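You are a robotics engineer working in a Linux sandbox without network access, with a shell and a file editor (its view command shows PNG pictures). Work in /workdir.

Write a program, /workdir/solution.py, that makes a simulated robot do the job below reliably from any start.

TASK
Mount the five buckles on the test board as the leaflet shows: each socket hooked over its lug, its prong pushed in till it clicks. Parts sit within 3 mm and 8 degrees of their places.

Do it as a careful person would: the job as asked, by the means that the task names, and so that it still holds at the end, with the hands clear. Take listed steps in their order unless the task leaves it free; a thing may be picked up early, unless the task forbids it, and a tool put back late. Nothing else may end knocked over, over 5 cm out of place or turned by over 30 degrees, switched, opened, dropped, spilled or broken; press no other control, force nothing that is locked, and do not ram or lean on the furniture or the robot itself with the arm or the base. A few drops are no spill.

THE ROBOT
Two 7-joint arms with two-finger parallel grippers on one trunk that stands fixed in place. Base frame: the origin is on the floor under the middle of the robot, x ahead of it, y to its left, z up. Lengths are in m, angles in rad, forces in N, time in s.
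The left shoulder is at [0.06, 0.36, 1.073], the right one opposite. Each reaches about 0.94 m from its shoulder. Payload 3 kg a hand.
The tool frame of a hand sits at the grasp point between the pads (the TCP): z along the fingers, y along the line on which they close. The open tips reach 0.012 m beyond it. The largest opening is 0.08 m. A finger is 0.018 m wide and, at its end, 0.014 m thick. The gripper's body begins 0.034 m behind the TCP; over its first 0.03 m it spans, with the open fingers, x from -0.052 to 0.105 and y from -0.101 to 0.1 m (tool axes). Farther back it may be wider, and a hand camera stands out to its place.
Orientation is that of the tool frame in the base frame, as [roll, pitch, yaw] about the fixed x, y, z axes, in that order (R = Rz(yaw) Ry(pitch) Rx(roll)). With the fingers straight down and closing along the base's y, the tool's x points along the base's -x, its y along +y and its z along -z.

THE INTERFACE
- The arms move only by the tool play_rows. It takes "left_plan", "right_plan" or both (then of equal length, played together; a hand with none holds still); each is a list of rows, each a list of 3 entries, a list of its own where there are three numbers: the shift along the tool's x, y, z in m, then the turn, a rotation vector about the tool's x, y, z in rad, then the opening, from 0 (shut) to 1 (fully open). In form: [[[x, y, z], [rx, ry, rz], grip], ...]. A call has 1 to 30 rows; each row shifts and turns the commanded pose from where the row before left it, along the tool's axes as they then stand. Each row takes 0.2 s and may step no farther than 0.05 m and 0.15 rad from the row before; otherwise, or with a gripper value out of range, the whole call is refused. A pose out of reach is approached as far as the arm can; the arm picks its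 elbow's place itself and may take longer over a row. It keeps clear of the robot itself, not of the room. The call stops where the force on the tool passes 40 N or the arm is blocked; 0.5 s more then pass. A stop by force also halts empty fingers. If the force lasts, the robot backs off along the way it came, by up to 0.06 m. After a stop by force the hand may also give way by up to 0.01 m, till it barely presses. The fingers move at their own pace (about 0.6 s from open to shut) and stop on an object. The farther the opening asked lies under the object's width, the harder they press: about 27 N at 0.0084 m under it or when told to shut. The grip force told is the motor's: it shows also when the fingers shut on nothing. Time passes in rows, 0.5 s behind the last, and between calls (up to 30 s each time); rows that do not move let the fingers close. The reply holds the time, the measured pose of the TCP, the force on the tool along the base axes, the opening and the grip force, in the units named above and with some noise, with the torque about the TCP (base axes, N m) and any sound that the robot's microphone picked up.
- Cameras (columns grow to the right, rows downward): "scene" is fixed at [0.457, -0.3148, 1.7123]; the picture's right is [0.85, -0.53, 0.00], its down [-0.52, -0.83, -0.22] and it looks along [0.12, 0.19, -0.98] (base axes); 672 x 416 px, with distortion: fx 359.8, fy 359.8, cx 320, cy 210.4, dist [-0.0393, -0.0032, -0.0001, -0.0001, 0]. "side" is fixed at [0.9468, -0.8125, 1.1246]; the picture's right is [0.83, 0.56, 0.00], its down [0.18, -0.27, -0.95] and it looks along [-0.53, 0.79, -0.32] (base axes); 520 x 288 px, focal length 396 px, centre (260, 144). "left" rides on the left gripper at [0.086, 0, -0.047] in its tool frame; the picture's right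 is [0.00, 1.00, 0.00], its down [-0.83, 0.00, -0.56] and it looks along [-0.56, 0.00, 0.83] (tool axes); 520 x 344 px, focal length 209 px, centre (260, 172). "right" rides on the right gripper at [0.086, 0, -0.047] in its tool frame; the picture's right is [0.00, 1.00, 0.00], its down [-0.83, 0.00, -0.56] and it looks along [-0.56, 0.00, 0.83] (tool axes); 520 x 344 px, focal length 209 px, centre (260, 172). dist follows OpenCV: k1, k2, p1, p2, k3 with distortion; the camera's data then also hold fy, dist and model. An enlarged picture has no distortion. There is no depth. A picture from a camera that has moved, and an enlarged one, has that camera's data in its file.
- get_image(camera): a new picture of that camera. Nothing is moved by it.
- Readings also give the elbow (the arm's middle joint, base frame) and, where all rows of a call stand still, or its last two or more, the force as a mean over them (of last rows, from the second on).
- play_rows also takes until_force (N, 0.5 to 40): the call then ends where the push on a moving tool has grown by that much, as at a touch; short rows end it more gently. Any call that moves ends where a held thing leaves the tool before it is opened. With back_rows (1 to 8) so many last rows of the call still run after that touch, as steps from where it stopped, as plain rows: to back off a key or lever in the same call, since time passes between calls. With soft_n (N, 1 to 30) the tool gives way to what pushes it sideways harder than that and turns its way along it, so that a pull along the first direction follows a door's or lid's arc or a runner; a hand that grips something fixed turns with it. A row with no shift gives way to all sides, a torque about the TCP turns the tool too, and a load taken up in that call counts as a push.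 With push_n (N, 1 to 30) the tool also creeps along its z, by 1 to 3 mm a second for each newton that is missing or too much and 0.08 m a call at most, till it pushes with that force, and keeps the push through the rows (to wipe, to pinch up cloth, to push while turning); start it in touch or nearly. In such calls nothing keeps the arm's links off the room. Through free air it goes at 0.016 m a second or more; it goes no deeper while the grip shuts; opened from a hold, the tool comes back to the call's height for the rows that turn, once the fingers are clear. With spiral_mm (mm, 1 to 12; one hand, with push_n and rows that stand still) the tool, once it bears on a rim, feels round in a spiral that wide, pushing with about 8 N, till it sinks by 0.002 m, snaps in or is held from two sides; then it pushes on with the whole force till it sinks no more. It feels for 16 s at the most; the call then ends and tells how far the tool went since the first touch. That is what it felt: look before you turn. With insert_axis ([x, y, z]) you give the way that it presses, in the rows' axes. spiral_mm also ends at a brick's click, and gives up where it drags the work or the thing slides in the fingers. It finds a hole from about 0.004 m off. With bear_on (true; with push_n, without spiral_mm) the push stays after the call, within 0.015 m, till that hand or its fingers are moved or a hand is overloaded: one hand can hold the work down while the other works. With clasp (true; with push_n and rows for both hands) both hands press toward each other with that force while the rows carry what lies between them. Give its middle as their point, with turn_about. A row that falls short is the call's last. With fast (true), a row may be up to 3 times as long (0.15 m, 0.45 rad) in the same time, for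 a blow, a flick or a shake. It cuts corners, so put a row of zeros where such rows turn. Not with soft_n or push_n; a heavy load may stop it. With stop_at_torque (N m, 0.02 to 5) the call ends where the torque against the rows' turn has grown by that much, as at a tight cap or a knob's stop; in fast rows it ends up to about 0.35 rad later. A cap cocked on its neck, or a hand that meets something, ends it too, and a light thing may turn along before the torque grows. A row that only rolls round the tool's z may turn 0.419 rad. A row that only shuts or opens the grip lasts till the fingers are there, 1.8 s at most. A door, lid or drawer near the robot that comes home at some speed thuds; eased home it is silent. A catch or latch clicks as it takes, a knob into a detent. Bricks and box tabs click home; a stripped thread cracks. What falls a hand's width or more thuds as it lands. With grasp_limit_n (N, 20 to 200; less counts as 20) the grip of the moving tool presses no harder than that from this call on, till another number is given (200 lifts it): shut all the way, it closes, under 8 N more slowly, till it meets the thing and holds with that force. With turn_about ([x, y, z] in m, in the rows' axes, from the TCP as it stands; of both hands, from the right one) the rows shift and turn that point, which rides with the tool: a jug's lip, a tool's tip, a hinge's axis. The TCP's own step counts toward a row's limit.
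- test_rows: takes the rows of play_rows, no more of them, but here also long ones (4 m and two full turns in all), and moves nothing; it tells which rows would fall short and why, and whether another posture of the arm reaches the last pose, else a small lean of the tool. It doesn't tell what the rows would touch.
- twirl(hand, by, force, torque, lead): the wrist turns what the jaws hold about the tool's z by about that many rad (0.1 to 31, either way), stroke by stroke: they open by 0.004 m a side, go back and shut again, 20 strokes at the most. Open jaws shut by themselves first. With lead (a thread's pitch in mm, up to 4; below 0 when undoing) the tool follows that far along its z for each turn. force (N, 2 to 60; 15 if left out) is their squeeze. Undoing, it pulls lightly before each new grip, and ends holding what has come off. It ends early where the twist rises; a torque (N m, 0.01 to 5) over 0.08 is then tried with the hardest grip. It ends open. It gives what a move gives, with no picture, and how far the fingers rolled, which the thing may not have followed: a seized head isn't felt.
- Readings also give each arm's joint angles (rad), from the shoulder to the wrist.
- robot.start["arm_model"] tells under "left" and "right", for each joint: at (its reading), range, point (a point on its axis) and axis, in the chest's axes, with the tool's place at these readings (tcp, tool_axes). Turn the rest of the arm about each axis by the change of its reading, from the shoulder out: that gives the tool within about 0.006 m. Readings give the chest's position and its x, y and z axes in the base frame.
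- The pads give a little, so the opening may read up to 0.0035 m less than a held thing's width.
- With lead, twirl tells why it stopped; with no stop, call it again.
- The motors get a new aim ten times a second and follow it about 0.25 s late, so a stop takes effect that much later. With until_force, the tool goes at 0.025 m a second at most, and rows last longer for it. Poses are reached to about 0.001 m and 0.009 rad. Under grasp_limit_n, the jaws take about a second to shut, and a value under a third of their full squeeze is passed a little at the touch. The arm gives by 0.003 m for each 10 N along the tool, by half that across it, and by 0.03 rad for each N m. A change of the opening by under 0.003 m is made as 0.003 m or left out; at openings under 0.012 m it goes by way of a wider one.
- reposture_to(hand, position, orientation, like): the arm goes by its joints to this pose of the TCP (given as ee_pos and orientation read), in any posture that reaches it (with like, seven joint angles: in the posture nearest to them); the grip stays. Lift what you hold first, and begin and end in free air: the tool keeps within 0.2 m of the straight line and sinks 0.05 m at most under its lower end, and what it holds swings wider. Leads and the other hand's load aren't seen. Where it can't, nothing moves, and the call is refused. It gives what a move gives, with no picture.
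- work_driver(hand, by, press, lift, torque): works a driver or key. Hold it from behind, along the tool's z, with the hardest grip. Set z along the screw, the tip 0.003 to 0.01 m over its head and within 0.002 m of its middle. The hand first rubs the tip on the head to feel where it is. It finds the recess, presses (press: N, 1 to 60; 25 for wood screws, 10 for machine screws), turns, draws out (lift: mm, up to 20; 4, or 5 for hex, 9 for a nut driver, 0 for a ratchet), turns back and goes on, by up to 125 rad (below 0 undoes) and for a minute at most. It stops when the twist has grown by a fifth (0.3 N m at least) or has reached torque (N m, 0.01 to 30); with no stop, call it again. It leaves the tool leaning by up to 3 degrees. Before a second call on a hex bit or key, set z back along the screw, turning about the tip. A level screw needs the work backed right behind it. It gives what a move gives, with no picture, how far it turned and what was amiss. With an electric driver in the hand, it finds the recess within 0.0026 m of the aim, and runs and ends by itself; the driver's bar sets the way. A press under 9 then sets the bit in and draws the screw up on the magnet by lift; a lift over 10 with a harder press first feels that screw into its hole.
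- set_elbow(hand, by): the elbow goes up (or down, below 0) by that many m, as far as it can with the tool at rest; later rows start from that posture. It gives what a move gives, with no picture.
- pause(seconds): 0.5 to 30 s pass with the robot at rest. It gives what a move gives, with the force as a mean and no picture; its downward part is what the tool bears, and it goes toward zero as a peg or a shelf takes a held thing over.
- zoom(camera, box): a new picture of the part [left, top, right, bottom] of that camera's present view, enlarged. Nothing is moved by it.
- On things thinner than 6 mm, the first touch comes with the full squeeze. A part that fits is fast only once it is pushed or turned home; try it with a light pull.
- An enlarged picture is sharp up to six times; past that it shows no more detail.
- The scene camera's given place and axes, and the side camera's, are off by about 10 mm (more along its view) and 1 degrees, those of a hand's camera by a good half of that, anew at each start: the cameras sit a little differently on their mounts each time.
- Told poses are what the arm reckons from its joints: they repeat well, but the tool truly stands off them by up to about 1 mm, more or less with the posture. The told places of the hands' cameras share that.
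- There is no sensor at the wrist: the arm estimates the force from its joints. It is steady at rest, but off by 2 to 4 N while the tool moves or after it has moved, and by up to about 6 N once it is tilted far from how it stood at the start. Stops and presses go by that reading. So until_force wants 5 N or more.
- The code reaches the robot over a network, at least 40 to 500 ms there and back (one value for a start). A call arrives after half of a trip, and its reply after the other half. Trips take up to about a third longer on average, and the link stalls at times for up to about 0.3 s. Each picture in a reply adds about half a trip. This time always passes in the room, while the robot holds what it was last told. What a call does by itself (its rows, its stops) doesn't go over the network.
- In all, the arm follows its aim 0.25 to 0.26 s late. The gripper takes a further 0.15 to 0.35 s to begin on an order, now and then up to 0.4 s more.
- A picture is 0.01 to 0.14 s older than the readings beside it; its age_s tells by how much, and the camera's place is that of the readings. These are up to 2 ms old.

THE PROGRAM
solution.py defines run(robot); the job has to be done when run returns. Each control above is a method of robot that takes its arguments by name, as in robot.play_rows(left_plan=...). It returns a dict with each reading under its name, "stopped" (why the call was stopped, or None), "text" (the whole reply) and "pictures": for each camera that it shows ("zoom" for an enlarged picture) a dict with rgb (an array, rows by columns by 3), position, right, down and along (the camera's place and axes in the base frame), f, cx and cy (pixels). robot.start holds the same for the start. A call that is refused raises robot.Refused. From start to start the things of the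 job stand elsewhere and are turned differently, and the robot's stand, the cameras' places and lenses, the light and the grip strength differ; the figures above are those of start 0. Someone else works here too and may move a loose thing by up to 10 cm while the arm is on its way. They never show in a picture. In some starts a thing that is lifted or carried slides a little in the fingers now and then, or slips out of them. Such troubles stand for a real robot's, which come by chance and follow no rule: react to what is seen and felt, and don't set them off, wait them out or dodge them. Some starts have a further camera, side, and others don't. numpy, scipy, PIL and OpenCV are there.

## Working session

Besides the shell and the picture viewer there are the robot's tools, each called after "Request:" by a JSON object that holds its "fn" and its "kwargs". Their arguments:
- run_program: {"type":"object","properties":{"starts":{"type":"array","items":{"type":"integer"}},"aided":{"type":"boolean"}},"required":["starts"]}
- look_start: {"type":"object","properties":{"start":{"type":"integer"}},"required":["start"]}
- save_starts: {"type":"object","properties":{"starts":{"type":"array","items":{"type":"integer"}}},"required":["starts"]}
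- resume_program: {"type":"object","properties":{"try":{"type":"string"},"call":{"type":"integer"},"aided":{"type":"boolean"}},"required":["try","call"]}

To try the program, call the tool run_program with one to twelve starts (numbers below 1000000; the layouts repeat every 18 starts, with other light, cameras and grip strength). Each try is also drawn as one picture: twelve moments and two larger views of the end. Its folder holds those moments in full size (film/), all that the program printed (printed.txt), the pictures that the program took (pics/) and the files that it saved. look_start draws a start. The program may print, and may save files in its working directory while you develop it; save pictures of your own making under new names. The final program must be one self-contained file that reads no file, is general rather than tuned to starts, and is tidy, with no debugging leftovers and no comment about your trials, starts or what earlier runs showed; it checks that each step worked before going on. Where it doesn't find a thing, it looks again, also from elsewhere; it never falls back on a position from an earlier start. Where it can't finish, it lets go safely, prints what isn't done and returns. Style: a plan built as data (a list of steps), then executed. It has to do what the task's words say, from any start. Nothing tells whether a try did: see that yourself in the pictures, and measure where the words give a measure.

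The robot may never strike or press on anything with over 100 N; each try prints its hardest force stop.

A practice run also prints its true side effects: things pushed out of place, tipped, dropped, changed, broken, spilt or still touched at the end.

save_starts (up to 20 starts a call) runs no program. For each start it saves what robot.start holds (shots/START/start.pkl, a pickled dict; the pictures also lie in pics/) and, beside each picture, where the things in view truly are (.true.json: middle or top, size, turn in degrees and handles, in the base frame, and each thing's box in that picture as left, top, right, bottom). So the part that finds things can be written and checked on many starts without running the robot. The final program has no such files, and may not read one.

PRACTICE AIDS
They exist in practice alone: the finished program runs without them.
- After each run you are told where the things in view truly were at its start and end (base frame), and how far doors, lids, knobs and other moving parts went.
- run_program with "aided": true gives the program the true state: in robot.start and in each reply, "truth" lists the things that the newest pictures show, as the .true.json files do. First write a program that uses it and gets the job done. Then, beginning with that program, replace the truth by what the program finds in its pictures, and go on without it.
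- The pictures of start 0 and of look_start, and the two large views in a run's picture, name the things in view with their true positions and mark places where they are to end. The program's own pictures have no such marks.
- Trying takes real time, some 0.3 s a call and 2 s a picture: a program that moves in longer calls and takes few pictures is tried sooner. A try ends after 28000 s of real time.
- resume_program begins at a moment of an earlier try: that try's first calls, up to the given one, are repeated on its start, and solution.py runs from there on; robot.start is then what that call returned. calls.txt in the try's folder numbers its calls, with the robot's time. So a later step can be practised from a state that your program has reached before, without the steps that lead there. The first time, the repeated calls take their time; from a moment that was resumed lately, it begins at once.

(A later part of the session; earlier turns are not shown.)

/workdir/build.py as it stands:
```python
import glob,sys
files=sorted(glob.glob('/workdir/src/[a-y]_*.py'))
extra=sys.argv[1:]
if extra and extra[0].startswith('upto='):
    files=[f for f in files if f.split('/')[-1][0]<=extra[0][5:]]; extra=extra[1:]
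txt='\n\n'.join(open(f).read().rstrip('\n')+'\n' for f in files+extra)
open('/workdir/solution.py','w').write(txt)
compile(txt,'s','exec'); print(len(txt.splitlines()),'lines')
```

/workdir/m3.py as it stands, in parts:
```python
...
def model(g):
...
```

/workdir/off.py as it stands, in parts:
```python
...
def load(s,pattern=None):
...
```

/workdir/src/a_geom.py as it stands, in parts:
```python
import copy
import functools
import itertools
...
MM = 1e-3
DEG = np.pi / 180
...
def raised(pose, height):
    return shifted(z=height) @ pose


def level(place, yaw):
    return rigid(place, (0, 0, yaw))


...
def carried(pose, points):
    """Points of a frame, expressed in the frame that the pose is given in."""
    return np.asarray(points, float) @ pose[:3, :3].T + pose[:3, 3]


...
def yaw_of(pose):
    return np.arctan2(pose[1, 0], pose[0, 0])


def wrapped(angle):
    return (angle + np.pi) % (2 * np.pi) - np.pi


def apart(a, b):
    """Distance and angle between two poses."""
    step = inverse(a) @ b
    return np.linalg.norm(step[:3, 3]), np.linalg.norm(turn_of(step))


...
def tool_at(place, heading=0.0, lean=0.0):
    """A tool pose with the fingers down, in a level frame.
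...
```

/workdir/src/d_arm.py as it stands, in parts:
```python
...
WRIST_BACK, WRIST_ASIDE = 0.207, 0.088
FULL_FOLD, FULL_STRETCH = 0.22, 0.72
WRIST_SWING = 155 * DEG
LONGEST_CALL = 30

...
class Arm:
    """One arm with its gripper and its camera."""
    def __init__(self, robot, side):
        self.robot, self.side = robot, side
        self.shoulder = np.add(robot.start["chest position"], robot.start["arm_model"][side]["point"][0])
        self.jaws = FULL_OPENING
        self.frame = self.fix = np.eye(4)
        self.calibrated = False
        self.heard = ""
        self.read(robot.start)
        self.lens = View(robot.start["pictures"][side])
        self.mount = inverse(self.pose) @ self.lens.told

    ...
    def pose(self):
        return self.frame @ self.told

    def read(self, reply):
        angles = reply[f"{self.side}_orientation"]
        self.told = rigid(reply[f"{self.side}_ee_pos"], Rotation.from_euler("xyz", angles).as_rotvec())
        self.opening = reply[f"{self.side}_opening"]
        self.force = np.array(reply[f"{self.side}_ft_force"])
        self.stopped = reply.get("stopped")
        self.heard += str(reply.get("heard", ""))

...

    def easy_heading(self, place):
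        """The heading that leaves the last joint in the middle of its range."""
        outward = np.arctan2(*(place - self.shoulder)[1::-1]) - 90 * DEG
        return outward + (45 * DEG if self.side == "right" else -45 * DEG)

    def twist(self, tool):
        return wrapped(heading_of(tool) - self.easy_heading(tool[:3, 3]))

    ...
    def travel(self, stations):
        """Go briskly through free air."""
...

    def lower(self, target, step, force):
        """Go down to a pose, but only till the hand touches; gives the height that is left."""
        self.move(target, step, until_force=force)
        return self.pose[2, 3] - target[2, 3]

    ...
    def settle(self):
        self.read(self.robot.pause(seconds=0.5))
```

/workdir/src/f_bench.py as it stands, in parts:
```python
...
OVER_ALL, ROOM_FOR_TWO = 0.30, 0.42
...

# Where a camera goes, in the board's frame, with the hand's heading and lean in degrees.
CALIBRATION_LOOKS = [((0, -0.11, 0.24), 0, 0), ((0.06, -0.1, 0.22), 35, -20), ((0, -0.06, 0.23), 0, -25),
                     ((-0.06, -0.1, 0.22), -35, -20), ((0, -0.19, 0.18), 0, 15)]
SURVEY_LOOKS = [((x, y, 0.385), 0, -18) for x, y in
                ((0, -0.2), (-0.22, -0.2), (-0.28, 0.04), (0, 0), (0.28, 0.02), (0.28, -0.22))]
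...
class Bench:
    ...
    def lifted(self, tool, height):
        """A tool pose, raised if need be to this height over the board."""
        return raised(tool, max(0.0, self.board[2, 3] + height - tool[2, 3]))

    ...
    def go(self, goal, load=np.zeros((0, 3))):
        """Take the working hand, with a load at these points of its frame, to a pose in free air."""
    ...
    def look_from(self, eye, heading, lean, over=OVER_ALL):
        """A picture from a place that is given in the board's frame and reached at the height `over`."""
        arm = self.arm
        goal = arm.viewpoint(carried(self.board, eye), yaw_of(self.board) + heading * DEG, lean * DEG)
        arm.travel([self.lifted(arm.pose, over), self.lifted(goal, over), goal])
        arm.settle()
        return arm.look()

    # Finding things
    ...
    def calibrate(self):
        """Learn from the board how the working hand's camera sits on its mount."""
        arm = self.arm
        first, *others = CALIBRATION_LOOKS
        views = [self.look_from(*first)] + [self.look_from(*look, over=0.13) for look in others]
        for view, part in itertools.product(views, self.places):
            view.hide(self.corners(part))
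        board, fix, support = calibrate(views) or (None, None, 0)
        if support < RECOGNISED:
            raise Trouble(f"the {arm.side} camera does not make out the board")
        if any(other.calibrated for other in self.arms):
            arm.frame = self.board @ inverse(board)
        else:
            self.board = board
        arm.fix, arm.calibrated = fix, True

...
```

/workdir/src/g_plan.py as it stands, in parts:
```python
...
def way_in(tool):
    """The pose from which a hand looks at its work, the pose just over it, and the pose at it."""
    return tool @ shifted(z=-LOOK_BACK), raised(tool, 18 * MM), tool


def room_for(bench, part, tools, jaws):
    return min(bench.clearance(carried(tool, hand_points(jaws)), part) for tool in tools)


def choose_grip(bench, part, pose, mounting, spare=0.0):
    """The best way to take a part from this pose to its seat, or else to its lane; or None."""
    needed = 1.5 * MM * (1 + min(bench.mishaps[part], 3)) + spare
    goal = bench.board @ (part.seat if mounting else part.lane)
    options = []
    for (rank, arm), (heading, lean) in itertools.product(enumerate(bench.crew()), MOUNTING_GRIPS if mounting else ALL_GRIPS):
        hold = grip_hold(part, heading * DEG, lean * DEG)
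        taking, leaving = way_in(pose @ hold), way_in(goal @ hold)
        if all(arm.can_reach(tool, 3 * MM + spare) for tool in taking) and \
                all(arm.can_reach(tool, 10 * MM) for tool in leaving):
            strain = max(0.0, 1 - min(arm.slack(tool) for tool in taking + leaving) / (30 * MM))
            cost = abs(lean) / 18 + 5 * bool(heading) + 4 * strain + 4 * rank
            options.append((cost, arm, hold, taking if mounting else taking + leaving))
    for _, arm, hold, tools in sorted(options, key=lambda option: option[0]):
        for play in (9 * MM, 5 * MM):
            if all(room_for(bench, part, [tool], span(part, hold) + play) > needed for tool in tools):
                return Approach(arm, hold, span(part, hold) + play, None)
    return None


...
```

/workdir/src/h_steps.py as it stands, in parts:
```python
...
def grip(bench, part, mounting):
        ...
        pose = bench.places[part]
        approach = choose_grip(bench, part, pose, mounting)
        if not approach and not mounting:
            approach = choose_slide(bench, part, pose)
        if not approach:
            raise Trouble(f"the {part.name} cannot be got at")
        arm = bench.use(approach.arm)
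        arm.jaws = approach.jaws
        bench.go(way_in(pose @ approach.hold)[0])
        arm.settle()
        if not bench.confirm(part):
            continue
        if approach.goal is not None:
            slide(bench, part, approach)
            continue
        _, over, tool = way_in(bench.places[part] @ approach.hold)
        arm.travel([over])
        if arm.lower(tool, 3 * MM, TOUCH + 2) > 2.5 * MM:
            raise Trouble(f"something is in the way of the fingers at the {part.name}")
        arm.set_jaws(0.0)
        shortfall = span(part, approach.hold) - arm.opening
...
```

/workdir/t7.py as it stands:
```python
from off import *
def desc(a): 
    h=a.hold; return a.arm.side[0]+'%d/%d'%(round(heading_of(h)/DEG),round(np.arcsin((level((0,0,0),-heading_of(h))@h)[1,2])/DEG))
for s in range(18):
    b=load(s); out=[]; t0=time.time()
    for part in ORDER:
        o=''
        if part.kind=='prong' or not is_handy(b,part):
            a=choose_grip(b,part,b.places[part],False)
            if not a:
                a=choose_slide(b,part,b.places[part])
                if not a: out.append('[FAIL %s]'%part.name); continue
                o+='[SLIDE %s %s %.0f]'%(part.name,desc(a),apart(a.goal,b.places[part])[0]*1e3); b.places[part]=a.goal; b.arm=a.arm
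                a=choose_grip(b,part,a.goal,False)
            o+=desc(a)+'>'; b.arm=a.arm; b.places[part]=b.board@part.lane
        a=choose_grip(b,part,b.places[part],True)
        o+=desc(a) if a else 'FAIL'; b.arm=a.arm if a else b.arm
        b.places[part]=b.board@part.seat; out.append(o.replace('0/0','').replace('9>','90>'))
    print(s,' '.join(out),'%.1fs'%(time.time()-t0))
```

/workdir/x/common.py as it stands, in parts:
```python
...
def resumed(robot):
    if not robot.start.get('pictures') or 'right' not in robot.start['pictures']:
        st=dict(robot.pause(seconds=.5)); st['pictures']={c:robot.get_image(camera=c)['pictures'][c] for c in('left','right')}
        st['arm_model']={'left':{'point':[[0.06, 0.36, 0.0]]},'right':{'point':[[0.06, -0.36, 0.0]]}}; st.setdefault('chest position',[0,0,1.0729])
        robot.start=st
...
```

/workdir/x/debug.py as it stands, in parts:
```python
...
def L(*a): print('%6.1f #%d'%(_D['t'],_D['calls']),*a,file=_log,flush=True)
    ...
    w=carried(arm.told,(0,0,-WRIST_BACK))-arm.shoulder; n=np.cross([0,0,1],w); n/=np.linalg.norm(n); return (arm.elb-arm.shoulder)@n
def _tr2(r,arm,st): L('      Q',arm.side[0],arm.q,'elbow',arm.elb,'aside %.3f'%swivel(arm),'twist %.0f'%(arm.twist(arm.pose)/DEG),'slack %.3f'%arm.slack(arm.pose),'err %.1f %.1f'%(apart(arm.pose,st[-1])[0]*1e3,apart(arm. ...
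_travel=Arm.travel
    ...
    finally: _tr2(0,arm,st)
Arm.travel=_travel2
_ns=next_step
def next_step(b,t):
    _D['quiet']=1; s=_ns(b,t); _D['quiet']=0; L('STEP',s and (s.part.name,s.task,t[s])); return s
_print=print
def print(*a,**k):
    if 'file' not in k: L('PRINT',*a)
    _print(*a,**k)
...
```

Request:
{"fn": "resume_program", "kwargs": {"try": "021_start17", "call": 365}}

```text
start 17: the program ran to its end; ended at 721 s after 16 calls; force stops 0; side effects: none; picture: runs/022_start17/film.png
truly, at the start (base frame, m): buckle socket middle [0.276, 0.139, 0.726], turned 23.0 degrees; buckle socket middle [0.369, 0.166, 0.726], turned 8.0 degrees; buckle socket middle [0.294, 0.347, 0.726], turned -6.0 degrees; buckle socket middle [0.474, 0.14, 0.726], turned 20.0 degrees; buckle socket middle [0.303, 0.282, 0.727], turned -1.0 degrees; buckle prong middle [0.722, 0.171, 0.726], turned -1.0 degrees; buckle prong middle [0.577, 0.142, 0.726], turned 14.0 degrees; buckle prong middle [0.773, 0.159, 0.726], turned -3.0 degrees; buckle prong middle [0.784, 0.372, 0.726], turned -15.0 degrees; buckle prong middle [0.757, 0.258, 0.727], turned -17.0 degrees; light switch rocker middle [0.4, 0.684, 1.193], turned to 7.0 degrees (shut -7.0, open 7.0); leaflet middle [0.561, 0.563, 0.853], turned 3.0 degrees; test board middle [0.515, 0.305, 0.736], turned 0.0 degrees; door lever middle [0.039, 0.722, 1.021], turned to -0.0 degrees (shut 0.0, open 40.0)
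truly, at the end (base frame, m): buckle socket middle [0.276, 0.139, 0.726], turned 23.0 degrees; buckle socket middle [0.44, 0.346, 0.742], turned 0.0 degrees; buckle socket middle [0.497, 0.345, 0.742], turned 0.0 degrees; buckle socket middle [0.474, 0.14, 0.726], turned 20.0 degrees; buckle socket middle [0.303, 0.282, 0.727], turned -1.0 degrees; buckle prong middle [0.722, 0.171, 0.726], turned -1.0 degrees; buckle prong middle [0.577, 0.142, 0.726], turned 14.0 degrees; buckle prong middle [0.773, 0.159, 0.726], turned -3.0 degrees; buckle prong middle [0.784, 0.372, 0.726], turned -15.0 degrees; buckle prong middle [0.757, 0.258, 0.727], turned -17.0 degrees; light switch rocker middle [0.4, 0.684, 1.193], turned to 7.0 degrees (shut -7.0, open 7.0); leaflet middle [0.561, 0.563, 0.853], turned 3.0 degrees; test board middle [0.515, 0.305, 0.736], turned 0.0 degrees
truly, parts that move: light switch rocker turns from -7 (shut) to 7 (open) degrees: 7 at the start, 7 to 7 on the way, 7 at the end; door lever turns from 0 (shut) to 40 (open) degrees: -0 at the start, -0 to -0 on the way, -0 at the end
start t 701.0 [ 1.641  0.07  -0.841  2.876  0.703  0.38   0.517] [0.116 0.279 1.384] aside -0.032 [0.291 0.147 0.81 ] None
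set_elbow t 702.1 [ 1.641  0.07  -0.841  2.876  0.703  0.38   0.517] [0.116 0.279 1.384] aside -0.032 [0.29  0.147 0.81 ] None
time: 702.1
left_ee_pos: [0.2905, 0.1468, 0.8098]
left_orientation: [-3.141, -0.206, -2.747]
left_ft_force: [1.0, 1.3, -0.9]
left_moment: [-0.19, 0.3, 0.07]
left_opening: 0.0416
left_gripper_force: 0.0
left_joint angles: [1.641, 0.07, -0.841, 2.876, 0.703, 0.38, 0.517]
left_elbow: [0.1161, 0.2789, 1.3841]
left hand out of reach, approached as far as the arm can: row 1
right_ee_pos: [0.3799, -0.36,
set_elbow t 703.2 [ 1.641  0.07  -0.841  2.876  0.703  0.38   0.517] [0.116 0.279 1.384] aside -0.032 [0.291 0.147 0.81 ] None
up t 707.0 [ 1.175 -0.702 -0.532  2.803 -0.168  1.058  1.25 ] [0.041 0.514 1.36 ] aside 0.113 [0.291 0.147 1.01 ] None
set_elbow t 708.5 [ 0.871 -0.627 -0.22   2.806  0.061  1.047  1.059] [-0.004  0.463  1.376] aside 0.045 [0.291 0.147 1.01 ] None
out t 712.6 [ 0.614 -0.007 -0.302  2.276  0.007  0.873  1.356] [0.137 0.336 1.39 ] aside 0.001 [0.55  0.201 0.999] None
set_elbow t 713.7 [ 0.614 -0.007 -0.302  2.276  0.007  0.873  1.356] [0.137 0.336 1.39 ] aside 0.001 [0.55  0.201 0.999] None
repost t 715.3 [ 0.614 -0.007 -0.302  2.276  0.007  0.873  1.356] [0.137 0.336 1.39 ] aside 0.001 [0.55  0.201 0.999] None
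[ 0.314 -0.007  0.     2.276  0.     0.873  1.356] time: 715.3
left_ee_pos: [0.55, 0.2007, 0.9987]
left_orientation: [-3.141, -0.007, -2.094]
left_ft_force: [-1.5, 1.8, -1.8]
left_moment: [-0.37, -0.2, -0.03]
left_opening: 0.0796
left_gripper_force: 0.1
left_joint angles: [0.614, -0.007, -0.302, 2.276, 0.007, 0.873, 1.356]
left_elbow: [0.1372, 0.3362, 1.3899]
right_ee_pos: [0.3799, -0.3599, 1.1528]
right_orientation: [3.14, 0.007, -3.141]
right_ft
home t 719.6 [ 0.559 -0.855 -0.419  2.541 -0.314  1.419  0.323] [-0.083  0.489  1.337] aside 0.130 [0.38 0.36 1.15] None
set_elbow t 721.0 [ 0.271 -0.789 -0.209  2.552 -0.148  1.372  0.15 ] [-0.097  0.421  1.353] aside 0.061 [0.38 0.36 1.15] None
```

```bash
cd /workdir && cat > x/elbow.py <<'E'
def run(robot):
    resumed(robot)
    arm=Arm(robot,'left')
    def st(tag,r):
        arm.read(r); w=carried(arm.told,(0,0,-WRIST_BACK))-arm.shoulder; n=np.cross([0,0,1],w); n/=np.linalg.norm(n)
        print(tag,'t',r['time'],np.array(r['left_joint angles']),np.array(r['left_elbow']),'aside %.3f'%((np.array(r['left_elbow'])-arm.shoulder)@n),np.array(r['left_ee_pos']),r['stopped'])
        return r
    def rp(r,dz=0):
        q=np.array(r['left_joint angles']); like=q.copy(); like[[0,2,4]]=np.arctan2(*(arm.pose[:3,3]-arm.shoulder)[1::-1]*[-1,1]),0,0
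        r=st('repost',robot.reposture_to(hand='left',position=(np.array(r['left_ee_pos'])+[0,0,dz]).tolist(),orientation=r['left_orientation'],like=like.tolist())); print('   like',like)
        return r
    r=st('start',robot.pause(seconds=.5))
    print(r['left_ee_pos'])
    r=rp(r); r=rp(r,.1)
    arm.travel([raised(arm.pose,.15)]); r=st('up',robot.pause(seconds=.5))
    r=rp(r); r=rp(r,.03)
    arm.travel([tool_at((.55,.2,1.0),-10*DEG)]); r=st('out',robot.pause(seconds=.5))
    r=rp(r); r=rp(r,.03)
    arm.travel([tool_at((.38,.36,1.15),-90*DEG)]); r=st('home',robot.pause(seconds=.5))
    r=rp(r); r=rp(r,.03)
E
python3 build.py x/common.py x/elbow.py
```

```text
1524 lines
```

Request:
{"fn": "resume_program", "kwargs": {"try": "021_start17", "call": 365}}

```text
start 17: the program ran to its end; ended at 727 s after 18 calls; force stops 0; side effects: none; picture: runs/023_start17/film.png
truly, at the start (base frame, m): buckle socket middle [0.276, 0.139, 0.726], turned 23.0 degrees; buckle socket middle [0.369, 0.166, 0.726], turned 8.0 degrees; buckle socket middle [0.294, 0.347, 0.726], turned -6.0 degrees; buckle socket middle [0.474, 0.14, 0.726], turned 20.0 degrees; buckle socket middle [0.303, 0.282, 0.727], turned -1.0 degrees; buckle prong middle [0.722, 0.171, 0.726], turned -1.0 degrees; buckle prong middle [0.577, 0.142, 0.726], turned 14.0 degrees; buckle prong middle [0.773, 0.159, 0.726], turned -3.0 degrees; buckle prong middle [0.784, 0.372, 0.726], turned -15.0 degrees; buckle prong middle [0.757, 0.258, 0.727], turned -17.0 degrees; light switch rocker middle [0.4, 0.684, 1.193], turned to 7.0 degrees (shut -7.0, open 7.0); leaflet middle [0.561, 0.563, 0.853], turned 3.0 degrees; test board middle [0.515, 0.305, 0.736], turned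 0.0 degrees; door lever middle [0.039, 0.722, 1.021], turned to -0.0 degrees (shut 0.0, open 40.0)
truly, at the end (base frame, m): buckle socket middle [0.276, 0.139, 0.726], turned 23.0 degrees; buckle socket middle [0.44, 0.346, 0.742], turned 0.0 degrees; buckle socket middle [0.497, 0.345, 0.742], turned 0.0 degrees; buckle socket middle [0.474, 0.14, 0.726], turned 20.0 degrees; buckle socket middle [0.303, 0.282, 0.727], turned -1.0 degrees; buckle prong middle [0.722, 0.171, 0.726], turned -1.0 degrees; buckle prong middle [0.577, 0.142, 0.726], turned 14.0 degrees; buckle prong middle [0.773, 0.159, 0.726], turned -3.0 degrees; buckle prong middle [0.784, 0.372, 0.726], turned -15.0 degrees; buckle prong middle [0.757, 0.258, 0.727], turned -17.0 degrees; light switch rocker middle [0.4, 0.684, 1.193], turned to 7.0 degrees (shut -7.0, open 7.0)
truly, parts that move: light switch rocker turns from -7 (shut) to 7 (open) degrees: 7 at the start, 7 to 7 on the way, 7 at the end; door lever turns from 0 (shut) to 40 (open) degrees: -0 at the start, -0 to -0 on the way, -0 at the end
start t 701.0 [ 1.641  0.07  -0.841  2.876  0.703  0.38   0.517] [0.116 0.279 1.384] aside -0.032 [0.291 0.147 0.81 ] None
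[0.2907, 0.1468, 0.8097]
repost t 704.3 [0.431 0.044 0.326 2.892 0.539 0.339 0.632] [0.132 0.298 1.385] aside -0.008 [0.291 0.147 0.81 ] None
   like [0.746 0.07  0.    2.876 0.    0.38  0.517]
repost t 706.0 [ 0.487 -0.361  0.225  2.904  0.398  0.728  0.771] [0.019 0.361 1.397] aside -0.023 [0.291 0.146 0.909] None
   like [0.745 0.044 0.    2.892 0.    0.339 0.632]
up t 709.3 [ 0.449 -0.688  0.182  2.709  0.302  1.246  0.864] [-0.071  0.406  1.369] aside -0.040 [0.29  0.147 1.059] None
repost t 710.7 [ 0.674 -0.679 -0.024  2.716  0.175  1.213  0.981] [-0.044  0.445  1.371] aside 0.007 [0.29  0.147 1.059] None
   like [ 0.746 -0.688  0.     2.709  0.     1.246  0.864]
repost t 711.9 [ 0.782 -0.709 -0.12   2.656  0.106  1.288  1.054] [-0.035  0.468  1.366] aside 0.031 [0.29  0.147 1.089] None
   like [ 0.745 -0.679  0.     2.716  0.     1.213  0.981]
out t 716.2 [ 0.457 -0.007 -0.141  2.274 -0.002  0.876  1.714] [0.136 0.335 1.39 ] aside -0.000 [0.55  0.2   0.999] None
repost t 717.5 [ 0.457 -0.007 -0.141  2.274 -0.002  0.876  1.714] [0.136 0.335 1.39 ] aside -0.000 [0.55  0.2   0.999] None
   like [ 0.316 -0.007  0.     2.274  0.     0.876  1.714]
repost t 718.8 [ 0.456 -0.049 -0.138  2.239 -0.009  0.953  1.719] [0.124 0.341 1.393] aside 0.002 [0.55 0.2  1.03] None
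   like [ 0.316 -0.007  0.     2.274  0.     0.876  1.714]
home t 723.8 [ 0.485 -0.834 -0.368  2.545 -0.269  1.403  0.278] [-0.087  0.471  1.342] aside 0.112 [0.38 0.36 1.15] None
repost t 725.3 [ 0.229 -0.782 -0.178  2.55  -0.122  1.368  0.126] [-0.098  0.412  1.354] aside 0.053 [0.38 0.36 1.15] None
   like [ 0.    -0.834  0.     2.545  0.     1.403  0.278]
repost t 726.6 [ 0.033 -0.766 -0.026  2.475 -0.012  1.433  0.014] [-0.1    0.367  1.358] aside 0.008 [0.38  0.36  1.179] None
   like [ 0.001 -0.782  0.     2.55   0.     1.368  0.126]
```

```bash
cd /workdir && python3 - <<'E'
p='src/a_geom.py'; s=open(p).read()
s=s.replace("import copy\n","import contextlib\nimport copy\n")
open(p,'w').write(s)
p='src/d_arm.py'; s=open(p).read()
s=s.replace('''WRIST_SWING = 155 * DEG
''','''WRIST_SWING, ELBOW_DRIFT = 155 * DEG, 35 * DEG
''')
s=s.replace('''        self.shoulder = np.add(robot.start["chest position"], robot.start["arm_model"][side]["point"][0])
''','''        model = robot.start["arm_model"][side]
        self.shoulder = np.add(robot.start["chest position"], model["point"][0])
        self.first_joint_sense = np.sign(model["axis"][0][2])
''')
s=s.replace('''        self.opening = reply[f"{self.side}_opening"]
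''','''        self.joints = reply[f"{self.side}_joint angles"]
        self.opening = reply[f"{self.side}_opening"]
''')
s=s.replace('''    def easy_heading(self, place):
        """The heading that leaves the last joint in the middle of its range."""
        outward = np.arctan2(*(place - self.shoulder)[1::-1]) - 90 * DEG
        return outward + (45 * DEG if self.side == "right" else -45 * DEG)
''','''    def bearing(self, place):
        return np.arctan2(*(place - self.shoulder)[1::-1])

    def easy_heading(self, place):
        """The heading that leaves the last joint in the middle of its range."""
        return self.bearing(place) - (45 if self.side == "right" else 135) * DEG
''')
s=s.replace('''    def lower(self, target, step, force):''','''    def unwind(self):
        """Bring the elbow back over the line from the shoulder to the hand, if it has drifted aside."""
        if abs(self.joints[2]) > ELBOW_DRIFT:
            upright = np.array(self.joints, float)
            upright[[0, 2, 4]] = self.first_joint_sense * self.bearing(self.told[:3, 3]), 0, 0
            angles = Rotation.from_matrix(self.told[:3, :3]).as_euler("xyz")
            with contextlib.suppress(self.robot.Refused):
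                self.read(self.robot.reposture_to(hand=self.side, position=self.told[:3, 3].tolist(),
                                                  orientation=angles.tolist(), like=upright.tolist()))

    def lower(self, target, step, force):''')
open(p,'w').write(s)

p='src/f_bench.py'; s=open(p).read()
s=s.replace('''# Where a camera goes, in the board's frame, with the hand's heading and lean in degrees.
CALIBRATION_LOOKS = [((0, -0.11, 0.24), 0, 0), ((0.06, -0.1, 0.22), 35, -20), ((0, -0.06, 0.23), 0, -25),
                     ((-0.06, -0.1, 0.22), -35, -20), ((0, -0.19, 0.18), 0, 15)]
''','''# Round the board's middle: how far back and how high a camera goes, with the hand's heading and lean in degrees.
CALIBRATION_LOOKS = [(0.11, 0.24, 0, 0), (0.1, 0.22, 55, -20), (0.06, 0.23, 0, -25), (0.1, 0.22, -55, -20),
                     (0.19, 0.18, 0, 15)]
# Where a camera goes in the board's frame, again with heading and lean.
''')
s=s.replace('''        first, *others = CALIBRATION_LOOKS
        views = [self.look_from(*first)] + [self.look_from(*look, over=0.13) for look in others]
''','''        easy = wrapped(arm.easy_heading(self.board[:3, 3]) - yaw_of(self.board)) / DEG
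        views = []
        for back, height, heading, lean in CALIBRATION_LOOKS:
            heading += easy - np.clip(easy, -70, 70)
            eye = carried(level((0, -0.01, 0), heading * DEG), (0, -back, height))
            views.append(self.look_from(eye, heading, lean, over=0.13 if views else OVER_ALL))
''')
s=s.replace('''        arm.travel([self.lifted(arm.pose, over), self.lifted(goal, over), goal])
        arm.settle()
''','''        arm.travel([self.lifted(arm.pose, over), self.lifted(goal, over), goal])
        arm.unwind()
        arm.settle()
''')
open(p,'w').write(s)

p='src/g_plan.py'; s=open(p).read()
s=s.replace('''            cost = abs(lean) / 18 + 5 * bool(heading) + 4 * strain + 4 * rank
''','''            swing = abs(arm.twist(taking[0]) - arm.twist(arm.pose)) / np.pi
            cost = abs(lean) / 18 + 5 * bool(heading) + 4 * strain + 4 * rank + swing
''')
open(p,'w').write(s)

p='src/h_steps.py'; s=open(p).read()
s=s.replace('''        bench.go(way_in(pose @ approach.hold)[0])
        arm.settle()
''','''        bench.go(way_in(pose @ approach.hold)[0])
        if room_for(bench, part, [arm.pose], arm.jaws) > 25 * MM:
            arm.unwind()
        arm.settle()
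''')
open(p,'w').write(s)
p='x/debug.py'; s=open(p).read()
s=s.replace("Arm.travel=_travel2","""Arm.travel=_travel2
_unw=Arm.unwind
def _unw2(arm):
    q=arm.q.copy(); p=arm.pose; _unw(arm)
    if abs(q[2])>ELBOW_DRIFT: L('      UNWIND',q,'->',arm.q,'moved %.1f'%(apart(p,arm.pose)[0]*1e3))
Arm.unwind=_unw2""")
open(p,'w').write(s)
p='x/common.py'; s=open(p).read()
s=s.replace("{'point':[[0.06, 0.36, 0.0]]}","{'point':[[0.06, 0.36, 0.0]],'axis':[[0,0,-1]]}").replace("{'point':[[0.06, -0.36, 0.0]]}","{'point':[[0.06, -0.36, 0.0]],'axis':[[0,0,1]]}")
open(p,'w').write(s)
E
python3 -c "
import pickle
s=pickle.load(open('shots/17/start.pkl','rb')); print(s['arm_model']['right']['axis'][0], s['arm_model']['left']['axis'][0], list(s['arm_model']['left']))"
python3 t7.py | tail -3 && python3 build.py x/debug.py
```

```text
[0.0, 0.0, 1.0] [0.0, 0.0, -1.0] ['at', 'range', 'point', 'axis', 'slides', 'tcp', 'tool_axes']
15 r r r r r r-90>r r>r r>r r>r r>r 0.1s
16 r r r r r r0/18>r r>r r>r r0/18>r r90/10>r 0.1s
17 l-90/-25>l l18>l l180/-12>l0/18 l-90/-25>l l18>l l-90>l l18>l l>l0/10 l-90>l l-90>l 0.1s
1592 lines
```

```bash
cd /workdir && grep -n -B14 -A3 "catches" runs/020_start13/log.txt | cut -c1-200
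```

```text
100- 304.6 #169    lower left 0.0 off [0.6 0.8] F [0.3 1.2 0.7] False
101- 306.9 #170    jaws 0.0 -> 41.8
102- 308.8 #171    route right [(244, -136, 47), (244, -136, 47), (-18, -29, 47), (-18, -29, 47)]
103- 313.7 #174   held green prong [0.0, -0.3, 0.7, 0.1, -0.4, -0.2] 0.88 ov 37
104- 318.3 #176    lower left -0.4 off [-0.2  0.1] F [0.  0.9 0.9] False
105- 321.0 #177    lower left 2.5 off [-0.2  0.2] F [-0.1  0.6  2.2] True
106- 322.8 #178    jaws 50.8 -> 51.0
107- 325.9 #181   lying green prong moved [0.3, 0.5, 0.0, 0.0, -0.0, 0.2] at [-18.2, -27.0, 0.0, 0.0, -0.0, 0.2] 0.97 ov 38
108- 325.9 #181 STEP ('green prong', 'push it in till it clicks', 0)
109- 325.9 #181   GRIP green prong ('right', 'hold', [0.0, -13.0, 15.5, 0.0, 0.0, 0.0], 'jaws 42', 'slack 185', False) 0.0s
110- 325.9 #181    route right [(-18, -28, 90), (-18, -28, 90), (-18, -40, 90), (-18, -40, 90)]
111- 331.9 #184   lying green prong moved [-0.4, 0.4, 0.0, -0.0, -0.0, 0.1] at [-18.5, -26.6, 0.0, 0.0, -0.0, 0.3] 0.96 ov 39
112- 336.2 #186    lower left -0.1 off [0.1 0. ] F [-0.4  1.2  2.3] False
113- 338.1 #187    jaws 0.0 -> 32.4
114: 347.8 #190 PRINT green prong, push it in till it clicks: the green prong catches on its socket
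115- 350.5 #192    lower left 18.3 off [ 0.1 -1.1] F [0.4 1.6 0.7] True
116- 352.3 #193    jaws 41.4 -> 41.3
117- 355.0 #194 STEP ('green prong', 'push it in till it clicks', 1)
```

Request:
{"fn": "run_program", "kwargs": {"starts": [17]}}

```text
start 17: the program ran to its end; ended at 1012 s after 574 calls; force stops 0; side effects: none; picture: runs/024_start17/film.png
truly, at the start (base frame, m): buckle socket middle [0.276, 0.139, 0.726], turned 23.0 degrees; buckle socket middle [0.369, 0.166, 0.726], turned 8.0 degrees; buckle socket middle [0.294, 0.347, 0.726], turned -6.0 degrees; buckle socket middle [0.474, 0.14, 0.726], turned 20.0 degrees; buckle socket middle [0.303, 0.282, 0.727], turned -1.0 degrees; buckle prong middle [0.722, 0.171, 0.726], turned -1.0 degrees; buckle prong middle [0.577, 0.142, 0.726], turned 14.0 degrees; buckle prong middle [0.773, 0.159, 0.726], turned -3.0 degrees; buckle prong middle [0.784, 0.372, 0.726], turned -15.0 degrees; buckle prong middle [0.757, 0.258, 0.727], turned -17.0 degrees; light switch rocker middle [0.4, 0.684, 1.193], turned to 7.0 degrees (shut -7.0, open 7.0); leaflet middle [0.561, 0.563, 0.853], turned 3.0 degrees; test board middle [0.515, 0.305, 0.736], turned 0.0 degrees; door lever middle [0.039, 0.722, 1.021], turned to -0.0 degrees (shut 0.0, open 40.0)
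truly, at the end (base frame, m): buckle socket middle [0.387, 0.349, 0.742], turned 0.0 degrees; buckle socket middle [0.439, 0.347, 0.742], turned 0.0 degrees; buckle socket middle [0.497, 0.346, 0.742], turned 0.0 degrees; buckle socket middle [0.56, 0.344, 0.742], turned 0.0 degrees; buckle socket middle [0.632, 0.341, 0.743], turned 0.0 degrees; buckle prong middle [0.387, 0.33, 0.742], turned 0.0 degrees; buckle prong middle [0.439, 0.329, 0.742], turned 0.0 degrees; buckle prong middle [0.497, 0.327, 0.742], turned 0.0 degrees; buckle prong middle [0.56, 0.325, 0.742], turned 0.0 degrees; buckle prong middle [0.631, 0.322, 0.743], turned 0.0 degrees; light switch rocker middle [0.4, 0.684, 1.193], turned to 7.0 degrees (shut -7.0, open 7.0); leaflet middle [0.561, 0.563, 0.853], turned 3.0 degrees; test board middle [0.515, 0.305, 0.736], turned 0.0 degrees
truly, parts that move: light switch rocker turns from -7 (shut) to 7 (open) degrees: 7 at the start, 7 to 7 on the way, 7 at the end; door lever turns from 0 (shut) to 40 (open) degrees: -0 at the start, -0 to -0 on the way, -0 at the end
green prong, push it in till it clicks: the green prong catches on its socket
red prong, push it in till it clicks: the red prong catches on its socket
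red prong, push it in till it clicks: the red prong catches on its socket
red prong, push it in till it clicks: the red prong catches on its socket
```

```bash
cd /workdir && python3 summ.py 024 && grep -n "cal \|UNWIND" runs/024_start17/log.txt | cut -c1-200 && grep -n -B9 -A2 "catches" runs/024_start17/log.txt | cut -c1-200; sed -n '185,193p' runs/020_start13/calls.txt
```

```text
024_start17 t 1012.0  grip 32.8 minsup 0.74 snaps [22, 21, 25, 16, 16] lower 0.2 1.3 -0.3 1.2 0.4 1.0 -0.4 1.2 -0.2 0.9
      448.5 #253 PRINT green prong, push it in till it clicks: the green prong catches on its socket
      635.8 #364 PRINT red prong, push it in till it clicks: the red prong catches on its socket
      706.2 #401 PRINT red prong, push it in till it clicks: the red prong catches on its socket
      776.1 #437 PRINT red prong, push it in till it clicks: the red prong catches on its socket
8:  16.8 #6       UNWIND [-0.524  0.007  0.689  2.525 -0.003  0.606  0.485] -> [-0.524  0.005  0.689  2.525 -0.003  0.606  0.485] moved 0.3
10:  22.8 #10       UNWIND [-0.492  0.298  0.628  2.335  0.227  0.709  0.993] -> [-0.12   0.253  0.264  2.323  0.377  0.745  0.89 ] moved 0.6
14:  37.6 #21 cal support 0.95
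15:  37.6 #21 cal left [515.4, 303.7, 736.5, 0.0, 0.0, -0.2] fix [-3.6, -5.3, 12.6, 0.6, -0.2, 0.4] frame [0.0, 0.0, 0.0, 0.0, 0.0, 0.0]
126: 240.8 #139       UNWIND [ 2.032  0.702 -1.382  2.784  1.087  0.635  1.201] -> [ 1.972  0.464 -1.384  2.824  0.791  0.452  1.396] moved 0.2
142: 277.2 #158       UNWIND [ 2.143 -0.276 -2.014  2.765 -0.295  0.719  0.412] -> [ 0.321  0.105 -0.072  2.768  0.141  0.7    0.094] moved 0.3
327: 622.2 #356       UNWIND [ 1.908  0.291 -1.405  2.852  0.389  0.358  1.696] -> [ 1.967  0.485 -1.368  2.812  0.799  0.466  1.407] moved 0.7
338: 651.3 #370       UNWIND [ 2.313 -0.147 -1.977  2.044  0.178  1.157  1.143] -> [0.12  0.061 0.176 2.04  0.304 1.182 1.054] moved 1.0
353: 691.6 #393       UNWIND [-1.285 -0.113  1.648  2.864 -0.169  0.337  2.093] -> [ 1.995  0.49  -1.386  2.813  0.792  0.476  1.428] moved 0.6
364: 721.6 #407       UNWIND [ 2.323 -0.14  -1.988  2.047  0.183  1.154  1.145] -> [ 0.342  0.065 -0.044  2.035  0.316  1.19   1.045] moved 0.2
378: 761.6 #429       UNWIND [-1.344 -0.11   1.695  2.864 -0.164  0.328  2.066] -> [ 1.965  0.466 -1.375  2.813  0.77   0.459  1.41 ] moved 0.2
389: 791.8 #443       UNWIND [ 2.34  -0.14  -2.004  2.044  0.18   1.159  1.134] -> [0.239 0.059 0.061 2.042 0.307 1.18  1.038] moved 1.0
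404: 832.0 #466       UNWIND [-1.356 -0.119  1.723  2.864 -0.138  0.321  2.061] -> [ 1.969  0.471 -1.368  2.812  0.787  0.459  1.415] moved 0.6
445: 896.8 #505       UNWIND [ 1.044  0.723 -0.853  2.04   0.81   0.752  1.255] -> [ 0.522  0.508 -0.311  2.091  0.265  0.574  1.6  ] moved 0.6
219- 427.2 #244   lying green prong moved [0.1, -0.3, 0.0, 0.0, -0.0, -0.1] at [-18.4, -27.7, 0.0, 0.0, -0.0, -0.1] 0.98 ov 50
220- 427.2 #244 STEP ('green prong', 'push it in till it clicks', 0)
221- 427.2 #244   GRIP green prong ('left', 'hold', [0.0, -13.0, 15.5, 0.0, 0.0, 0.0], 'jaws 42', 'slack 157', False) 0.0s
222- 427.2 #244    route left [(-19, -29, 91), (-19, -29, 91), (-18, -41, 91), (-18, -41, 91)]
223- 432.1 #245       Q l [ 0.464  0.22  -0.22   2.567  0.141  0.363  1.681] elbow [0.2   0.31  1.364] aside -0.018 twist 147 slack 0.142 err 0.6 0.2
224- 433.4 #247   lying green prong moved [0.1, 0.4, 0.0, -0.0, 0.0, 0.1] at [-18.3, -27.3, 0.0, 0.0, -0.0, -0.0] 0.91 ov 51
225- 435.5 #248       Q l [ 0.401  0.393 -0.138  2.532  0.248  0.227  1.599] elbow [0.245 0.294 1.334] aside -0.025 twist 147 slack 0.151 err 0.8 0.3
226- 437.9 #249    lower left 0.4 off [ 0.2 -0.5] F [-0.5  0.7  0.3] False
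227- 439.7 #250    jaws 0.0 -> 32.4
228: 448.5 #253 PRINT green prong, push it in till it clicks: the green prong catches on its socket
229- 451.1 #255    lower left 18.4 off [-0.1  0.1] F [0.6 2.8 0.4] True
230- 452.9 #256    jaws 41.4 -> 41.3
--
323- 615.0 #354 STEP ('red prong', 'push it in till it clicks', 0)
324- 615.0 #354   GRIP red prong ('left', 'hold', [0.0, -14.6, 16.9, 10.0, 0.0, 0.0], 'jaws 32', 'slack 63', False) 0.0s
325- 615.0 #354    route left [(-128, -28, 91), (-128, -28, 91), (-128, -41, 91), (-128, -41, 91)]
326- 619.9 #355       Q l [ 1.908  0.291 -1.405  2.852  0.389  0.358  1.696] elbow [0.102 0.235 1.372] aside -0.100 twist 151 slack 0.049 err 1.5 0.4
327- 622.2 #356       UNWIND [ 1.908  0.291 -1.405  2.852  0.389  0.358  1.696] -> [ 1.967  0.485 -1.368  2.812  0.799  0.466  1.407] moved 0.7
328- 623.6 #358   lying red prong moved [-0.1, 0.2, 0.0, 0.0, 0.0, -0.0] at [-128.4, -13.0, 0.0, 0.0, 0.0, 0.4] 0.93 ov 68
329- 625.6 #359       Q l [ 1.501  0.511 -0.878  2.754  1.021  0.297  1.234] elbow [0.137 0.164 1.323] aside -0.158 twist 150 slack 0.056 err 0.5 0.3
330- 627.8 #360    lower left -0.2 off [-0.4  0.1] F [0.3 0.4 1.7] False
331- 629.6 #361    jaws 0.0 -> 22.4
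332: 635.8 #364 PRINT red prong, push it in till it clicks: the red prong catches on its socket
333- 638.4 #366    lower left 19.6 off [ 0.3 -0.9] F [0.2 0.6 1. ] True
334- 640.2 #367    jaws 31.4 -> 31.3
--
349- 678.8 #391 STEP ('red prong', 'push it in till it clicks', 2)
350- 678.8 #391   GRIP red prong ('left', 'hold', [0.0, -14.6, 16.9, 10.0, 0.0, 0.0], 'jaws 32', 'slack 63', False) 0.0s
351- 678.8 #391    route left [(237, -141, 315), (237, -141, 315), (-128, -42, 315), (-128, -42, 315)]
352- 685.3 #392       Q l [-1.285 -0.113  1.648  2.864 -0.169  0.337  2.093] elbow [0.127 0.296 1.386] aside -0.033 twist 152 slack 0.048 err 1.4 0.4
353- 691.6 #393       UNWIND [-1.285 -0.113  1.648  2.864 -0.169  0.337  2.093] -> [ 1.995  0.49  -1.386  2.813  0.792  0.476  1.428] moved 0.6
354- 692.9 #395   lying red prong moved [0.1, -0.2, 0.0, 0.0, 0.0, -0.1] at [-128.3, -14.1, 0.0, 0.0, -0.0, -0.1] 0.92 ov 73
355- 695.0 #396       Q l [ 1.487  0.504 -0.862  2.756  1.019  0.283  1.22 ] elbow [0.139 0.166 1.324] aside -0.155 twist 149 slack 0.056 err 0.4 0.3
356- 697.0 #397    lower left -0.1 off [ 0.4 -0.4] F [-0.8  0.8 -0.1] False
357- 698.8 #398    jaws 0.0 -> 22.4
358: 706.2 #401 PRINT red prong, push it in till it clicks: the red prong catches on its socket
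359- 708.7 #403    lower left 19.7 off [-0.1 -0.2] F [-1.1  1.5 -0.4] True
360- 710.3 #404    jaws 31.4 -> 31.3
--
374- 748.5 #427 STEP ('red prong', 'push it in till it clicks', 4)
375- 748.5 #427   GRIP red prong ('left', 'hold', [0.0, -14.6, 16.9, 10.0, 0.0, 0.0], 'jaws 32', 'slack 64', False) 0.0s
376- 748.5 #427    route left [(237, -140, 314), (237, -140, 314), (-127, -41, 314), (-127, -41, 314)]
377- 755.2 #428       Q l [-1.344 -0.11   1.695  2.864 -0.164  0.328  2.066] elbow [0.13  0.298 1.386] aside -0.032 twist 151 slack 0.048 err 1.9 0.6
378- 761.6 #429       UNWIND [-1.344 -0.11   1.695  2.864 -0.164  0.328  2.066] -> [ 1.965  0.466 -1.375  2.813  0.77   0.459  1.41 ] moved 0.2
379- 762.9 #431   lying red prong moved [0.1, -0.7, 0.0, -0.0, -0.0, -0.1] at [-126.8, -13.9, 0.0, -0.0, -0.0, 0.1] 0.95 ov 77
380- 764.9 #432       Q l [ 1.491  0.513 -0.869  2.749  1.03   0.291  1.222] elbow [0.139 0.164 1.322] aside -0.157 twist 150 slack 0.057 err 0.8 0.5
381- 766.9 #433    lower left 0.3 off [-0.3 -0.9] F [-0.3  1.3  1. ] False
382- 768.5 #434    jaws 0.0 -> 22.4
383: 776.1 #437 PRINT red prong, push it in till it clicks: the red prong catches on its socket
384- 778.7 #439    lower left 19.8 off [ 0.4 -0.9] F [-0.6  1.8  0.3] True
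385- 780.5 #440    jaws 31.4 -> 31.3
185 334.2 s play_rows
186 336.2 s play_rows
187 338.1 s play_rows
188 339.4 s play_rows
189 343.9 s play_rows
190 347.8 s play_rows
191 349.1 s pause
192 350.5 s play_rows
193 352.3 s play_rows
```

```bash
cd /workdir && grep "lying green socket\|lying red socket\|buckle" runs/024_start17/log.txt | cut -c1-150 | head -20; grep "lying green socket\|buckle" runs/020_start13/log.txt | cut -c1-150 | head; sed -n '250,254p;361,365p' runs/024_start17/calls.txt; grep -n "press" runs/024_start17/log.txt | head -40
```

```text
  87.9 #53   lying green socket moved [-0.2, -1.1, 0.0, -0.0, -0.0, 0.1] at [-223.3, 22.1, -16.0, -0.0, -0.0, -6.3] 0.84 ov 18
 111.6 #67   lying green socket moved [-0.7, 0.5, 0.0, 0.0, -0.0, -0.2] at [-19.2, -50.2, 0.0, 0.0, -0.0, -0.2] 0.81 ov 20
 117.8 #70   lying green socket moved [-0.4, 0.2, -0.0, 0.0, 0.0, 0.0] at [-19.6, -50.0, -0.0, 0.0, -0.0, -0.1] 0.87 ov 21
 143.2 #85   lying green socket moved [0.3, -0.3, -0.0, 0.0, 0.0, 0.1] at [-18.2, 21.0, -0.0, 0.0, 0.0, 0.1] 0.87 ov 23
 209.7 #123   lying red socket moved [-0.4, -0.5, -0.0, 0.0, 0.0, 0.0] at [-232.8, -180.4, -16.0, 0.0, -0.0, 22.9] 0.92 ov 30
 232.5 #137   lying red socket moved [-0.7, -0.0, -0.0, 0.0, 0.0, -0.2] at [-129.2, -44.2, -0.0, 0.0, 0.0, -0.2] 0.88 ov 32
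 242.1 #141   lying red socket moved [0.1, 0.3, -0.0, -0.0, -0.0, 0.1] at [-129.0, -43.8, -0.0, 0.0, 0.0, -0.1] 0.96 ov 33
 267.9 #156   lying red socket moved [0.3, 0.6, -0.0, -0.0, -0.0, 0.1] at [-128.2, 28.5, -0.0, -0.0, -0.0, 0.1] 0.92 ov 35
 524.8 #302   lying buckle moved [0.2, 0.3, 0.0, 0.0, 0.0, -0.1] at [-18.3, 21.7, 0.0, 0.0, 0.0, -0.1] 0.93 ov 59
 584.0 #337   lying buckle moved [-0.3, -0.1, 0.0, 0.0, 0.0, 0.0] at [-76.3, 24.5, 0.0, 0.0, 0.0, 0.0] 0.97 ov 64
 859.5 #486   lying buckle moved [0.5, 0.3, 0.0, 0.0, 0.0, 0.1] at [-128.0, 28.2, 0.0, 0.0, 0.0, 0.1] 0.92 ov 83
 925.5 #525   lying buckle moved [0.4, 0.2, -0.0, 0.0, -0.0, 0.0] at [116.4, 11.7, -0.0, 0.0, -0.0, 0.0] 0.91 ov 88
 991.8 #563   lying buckle moved [0.1, 0.5, 0.0, 0.0, 0.0, -0.0] at [45.1, 17.2, 0.0, 0.0, 0.0, -0.0] 0.93 ov 93
 991.8 #563 STEP ('red prong', 'see that its buckle still holds', 0)
 995.9 #565   lying buckle moved [0.9, 0.6, 0.0, 0.0, -0.0, 0.1] at [-127.6, 28.5, 0.0, 0.0, -0.0, 0.1] 0.93 ov 94
 995.9 #565 STEP ('yellow prong', 'see that its buckle still holds', 0)
 998.5 #567   lying buckle moved [-0.4, 0.6, 0.0, 0.0, 0.0, 0.0] at [-76.4, 25.1, 0.0, 0.0, 0.0, 0.0] 0.95 ov 95
 998.5 #567 STEP ('green prong', 'see that its buckle still holds', 0)
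1000.9 #569   lying buckle moved [0.2, 0.2, 0.0, 0.0, 0.0, -0.1] at [-18.3, 21.5, 0.0, 0.0, 0.0, -0.1] 0.92 ov 96
1000.9 #569 STEP ('blue prong', 'see that its buckle still holds', 0)
  83.2 #50   lying green socket moved [-0.5, 0.9, -0.0, -0.0, -0.0, 0.1] at [-205.8, 48.1, -16.0, -0.0, -0.0, 30.7] 0.90 ov 16
  95.8 #57   lying green socket moved [2.8, -0.1, -0.0, -0.0, -0.0, -0.7] at [-237.8, 39.9, -16.0, -0.0, -0.0, 30.1] 0.91 ov 17
 102.1 #60   lying green socket moved [0.3, -0.6, -0.0, -0.0, 0.0, -0.1] at [-237.3, 39.6, -16.0, -0.0, -0.0, 30.0] 0.90 ov 18
 128.3 #74   lying green socket moved [-0.0, 0.7, -0.0, -0.0, 0.0, -0.1] at [-18.5, -50.0, -0.0, -0.0, 0.0, -0.1] 0.89 ov 20
 134.8 #77   lying green socket moved [-0.4, 0.0, -0.0, -0.0, 0.0, 0.1] at [-18.9, -50.0, -0.0, -0.0, 0.0, -0.1] 0.87 ov 21
 161.3 #92   lying green socket moved [-0.2, -0.2, -0.0, -0.0, -0.0, -0.0] at [-18.7, 21.1, -0.0, -0.0, -0.0, -0.0] 0.79 ov 23
 418.6 #235   lying buckle moved [0.2, 0.8, 0.0, 0.0, 0.0, -0.1] at [-18.3, 22.1, 0.0, 0.0, 0.0, -0.1] 0.92 ov 46
 478.3 #272   lying buckle moved [-0.3, 0.8, 0.0, 0.0, 0.0, -0.1] at [-76.3, 25.4, 0.0, 0.0, 0.0, -0.1] 0.89 ov 51
 539.5 #309   lying buckle moved [-0.6, 0.9, 0.0, 0.0, -0.0, -0.0] at [-129.1, 28.8, 0.0, 0.0, -0.0, -0.0] 0.92 ov 56
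 602.1 #347   lying buckle moved [-0.5, 0.9, 0.0, 0.0, -0.0, -0.0] at [115.5, 12.5, 0.0, 0.0, -0.0, -0.0] 0.88 ov 61
250 439.7 s play_rows
251 440.9 s play_rows
252 445.1 s play_rows
253 448.5 s play_rows
254 449.8 s pause
361 629.6 s play_rows
362 631.0 s play_rows
363 633.6 s play_rows
364 635.8 s play_rows
365 637.1 s pause
254: 509.8 #289    press [-18.5, 8.7, 15.7] [ 1.1 -4.3  0.8]
255: 510.8 #290    press [-18.4, 8.9, 15.7] [-0.6 -7.   1.5]
256: 511.8 #291    press [-18.5, 9.0, 15.7] [ 0.2 -9.4  2.3]
257: 512.8 #292    press [-18.5, 9.2, 15.7] [ -0.6 -14.3   1.2]
258: 513.8 #293    press [-18.4, 9.4, 15.5] [  1.  -17.2  -1.1]
259: 514.8 #294    press [-18.5, 9.5, 15.5] [  1.1 -18.8   0.1]
261: 515.8 #295    press [-18.9, 10.2, 15.6] [ -0.7 -22.5   0.7]
262: 517.0 #296    press [-18.9, 10.0, 15.5] [  0.4 -10.    1.8]
263: 518.1 #297    press [-19.0, 9.8, 15.5] [ 1.4 -4.7  1.7]
264: 519.1 #298    press [-18.9, 9.6, 15.6] [ 0.8 -2.6 -1.1]
294: 572.5 #327    press [-76.6, 10.9, 15.5] [ 2.7 -5.6  4. ]
295: 573.5 #328    press [-76.5, 11.2, 15.5] [  1.6 -10.    3.4]
296: 574.5 #329    press [-76.6, 11.3, 15.5] [  1.8 -12.8   3.1]
297: 575.5 #330    press [-76.6, 11.4, 15.6] [  0.5 -17.2   3. ]
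299: 576.5 #331    press [-76.4, 12.6, 15.6] [  2.5 -20.6   1.9]
300: 577.8 #332    press [-76.4, 12.2, 15.4] [ 0.6 -4.6  6.3]
301: 578.8 #333    press [-76.8, 11.9, 15.5] [ 2.3 -1.3  3.1]
409: 844.5 #473    press [-128.1, 12.7, 16.8] [ 0.3 -6.9  7. ]
410: 845.5 #474    press [-128.1, 13.0, 16.8] [ -1.1 -10.2   6.5]
411: 846.5 #475    press [-128.0, 13.1, 16.9] [ -0.6 -12.9   4.9]
412: 847.5 #476    press [-128.0, 13.3, 16.9] [  0.5 -17.4   4.7]
413: 848.5 #477    press [-128.0, 13.4, 16.9] [ -1.6 -20.8   6.3]
414: 849.5 #478    press [-128.0, 13.5, 16.9] [ -1.2 -23.2   9.2]
416: 850.5 #479    press [-128.5, 14.6, 17.1] [ -1.4 -25.3   5.1]
417: 852.0 #480    press [-128.5, 14.3, 16.9] [ 0.8 -9.  10.3]
418: 853.0 #481    press [-128.4, 14.2, 16.9] [-0.3 -4.2  6.3]
419: 854.0 #482    press [-128.5, 13.8, 16.9] [ 1.7 -0.9  5. ]
450: 910.7 #512    press [116.0, -1.6, 14.5] [-0.9 -1.7 -1. ]
451: 911.7 #513    press [116.2, -1.5, 14.5] [-1.3 -4.  -1. ]
452: 912.7 #514    press [116.1, -1.3, 14.7] [-0.8 -7.3 -1.1]
453: 913.7 #515    press [116.1, -1.2, 14.8] [-1.4 -9.6 -1.1]
454: 914.7 #516    press [116.1, -1.2, 14.9] [ -1.1 -11.5  -1. ]
455: 915.7 #517    press [116.0, -1.4, 15.0] [ -1.4 -15.7  -0.8]
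457: 916.7 #518    press [115.7, -0.4, 15.0] [ -1.8 -15.8   0.6]
458: 918.0 #519    press [115.7, -0.5, 15.0] [-1.  -9.7 -0.5]
459: 919.0 #520    press [115.8, -0.6, 15.0] [-0.7 -4.2 -0.5]
460: 920.0 #521    press [115.9, -0.7, 14.9] [-1.7 -2.3 -0.3]
490: 976.8 #550    press [45.6, 3.0, 15.2] [ 1.4 -0.5  0.5]
491: 977.8 #551    press [45.5, 3.5, 15.2] [-1.1 -3.5  2.1]
492: 978.8 #552    press [45.4, 3.7, 15.3] [-0.8 -5.8  1.7]
```

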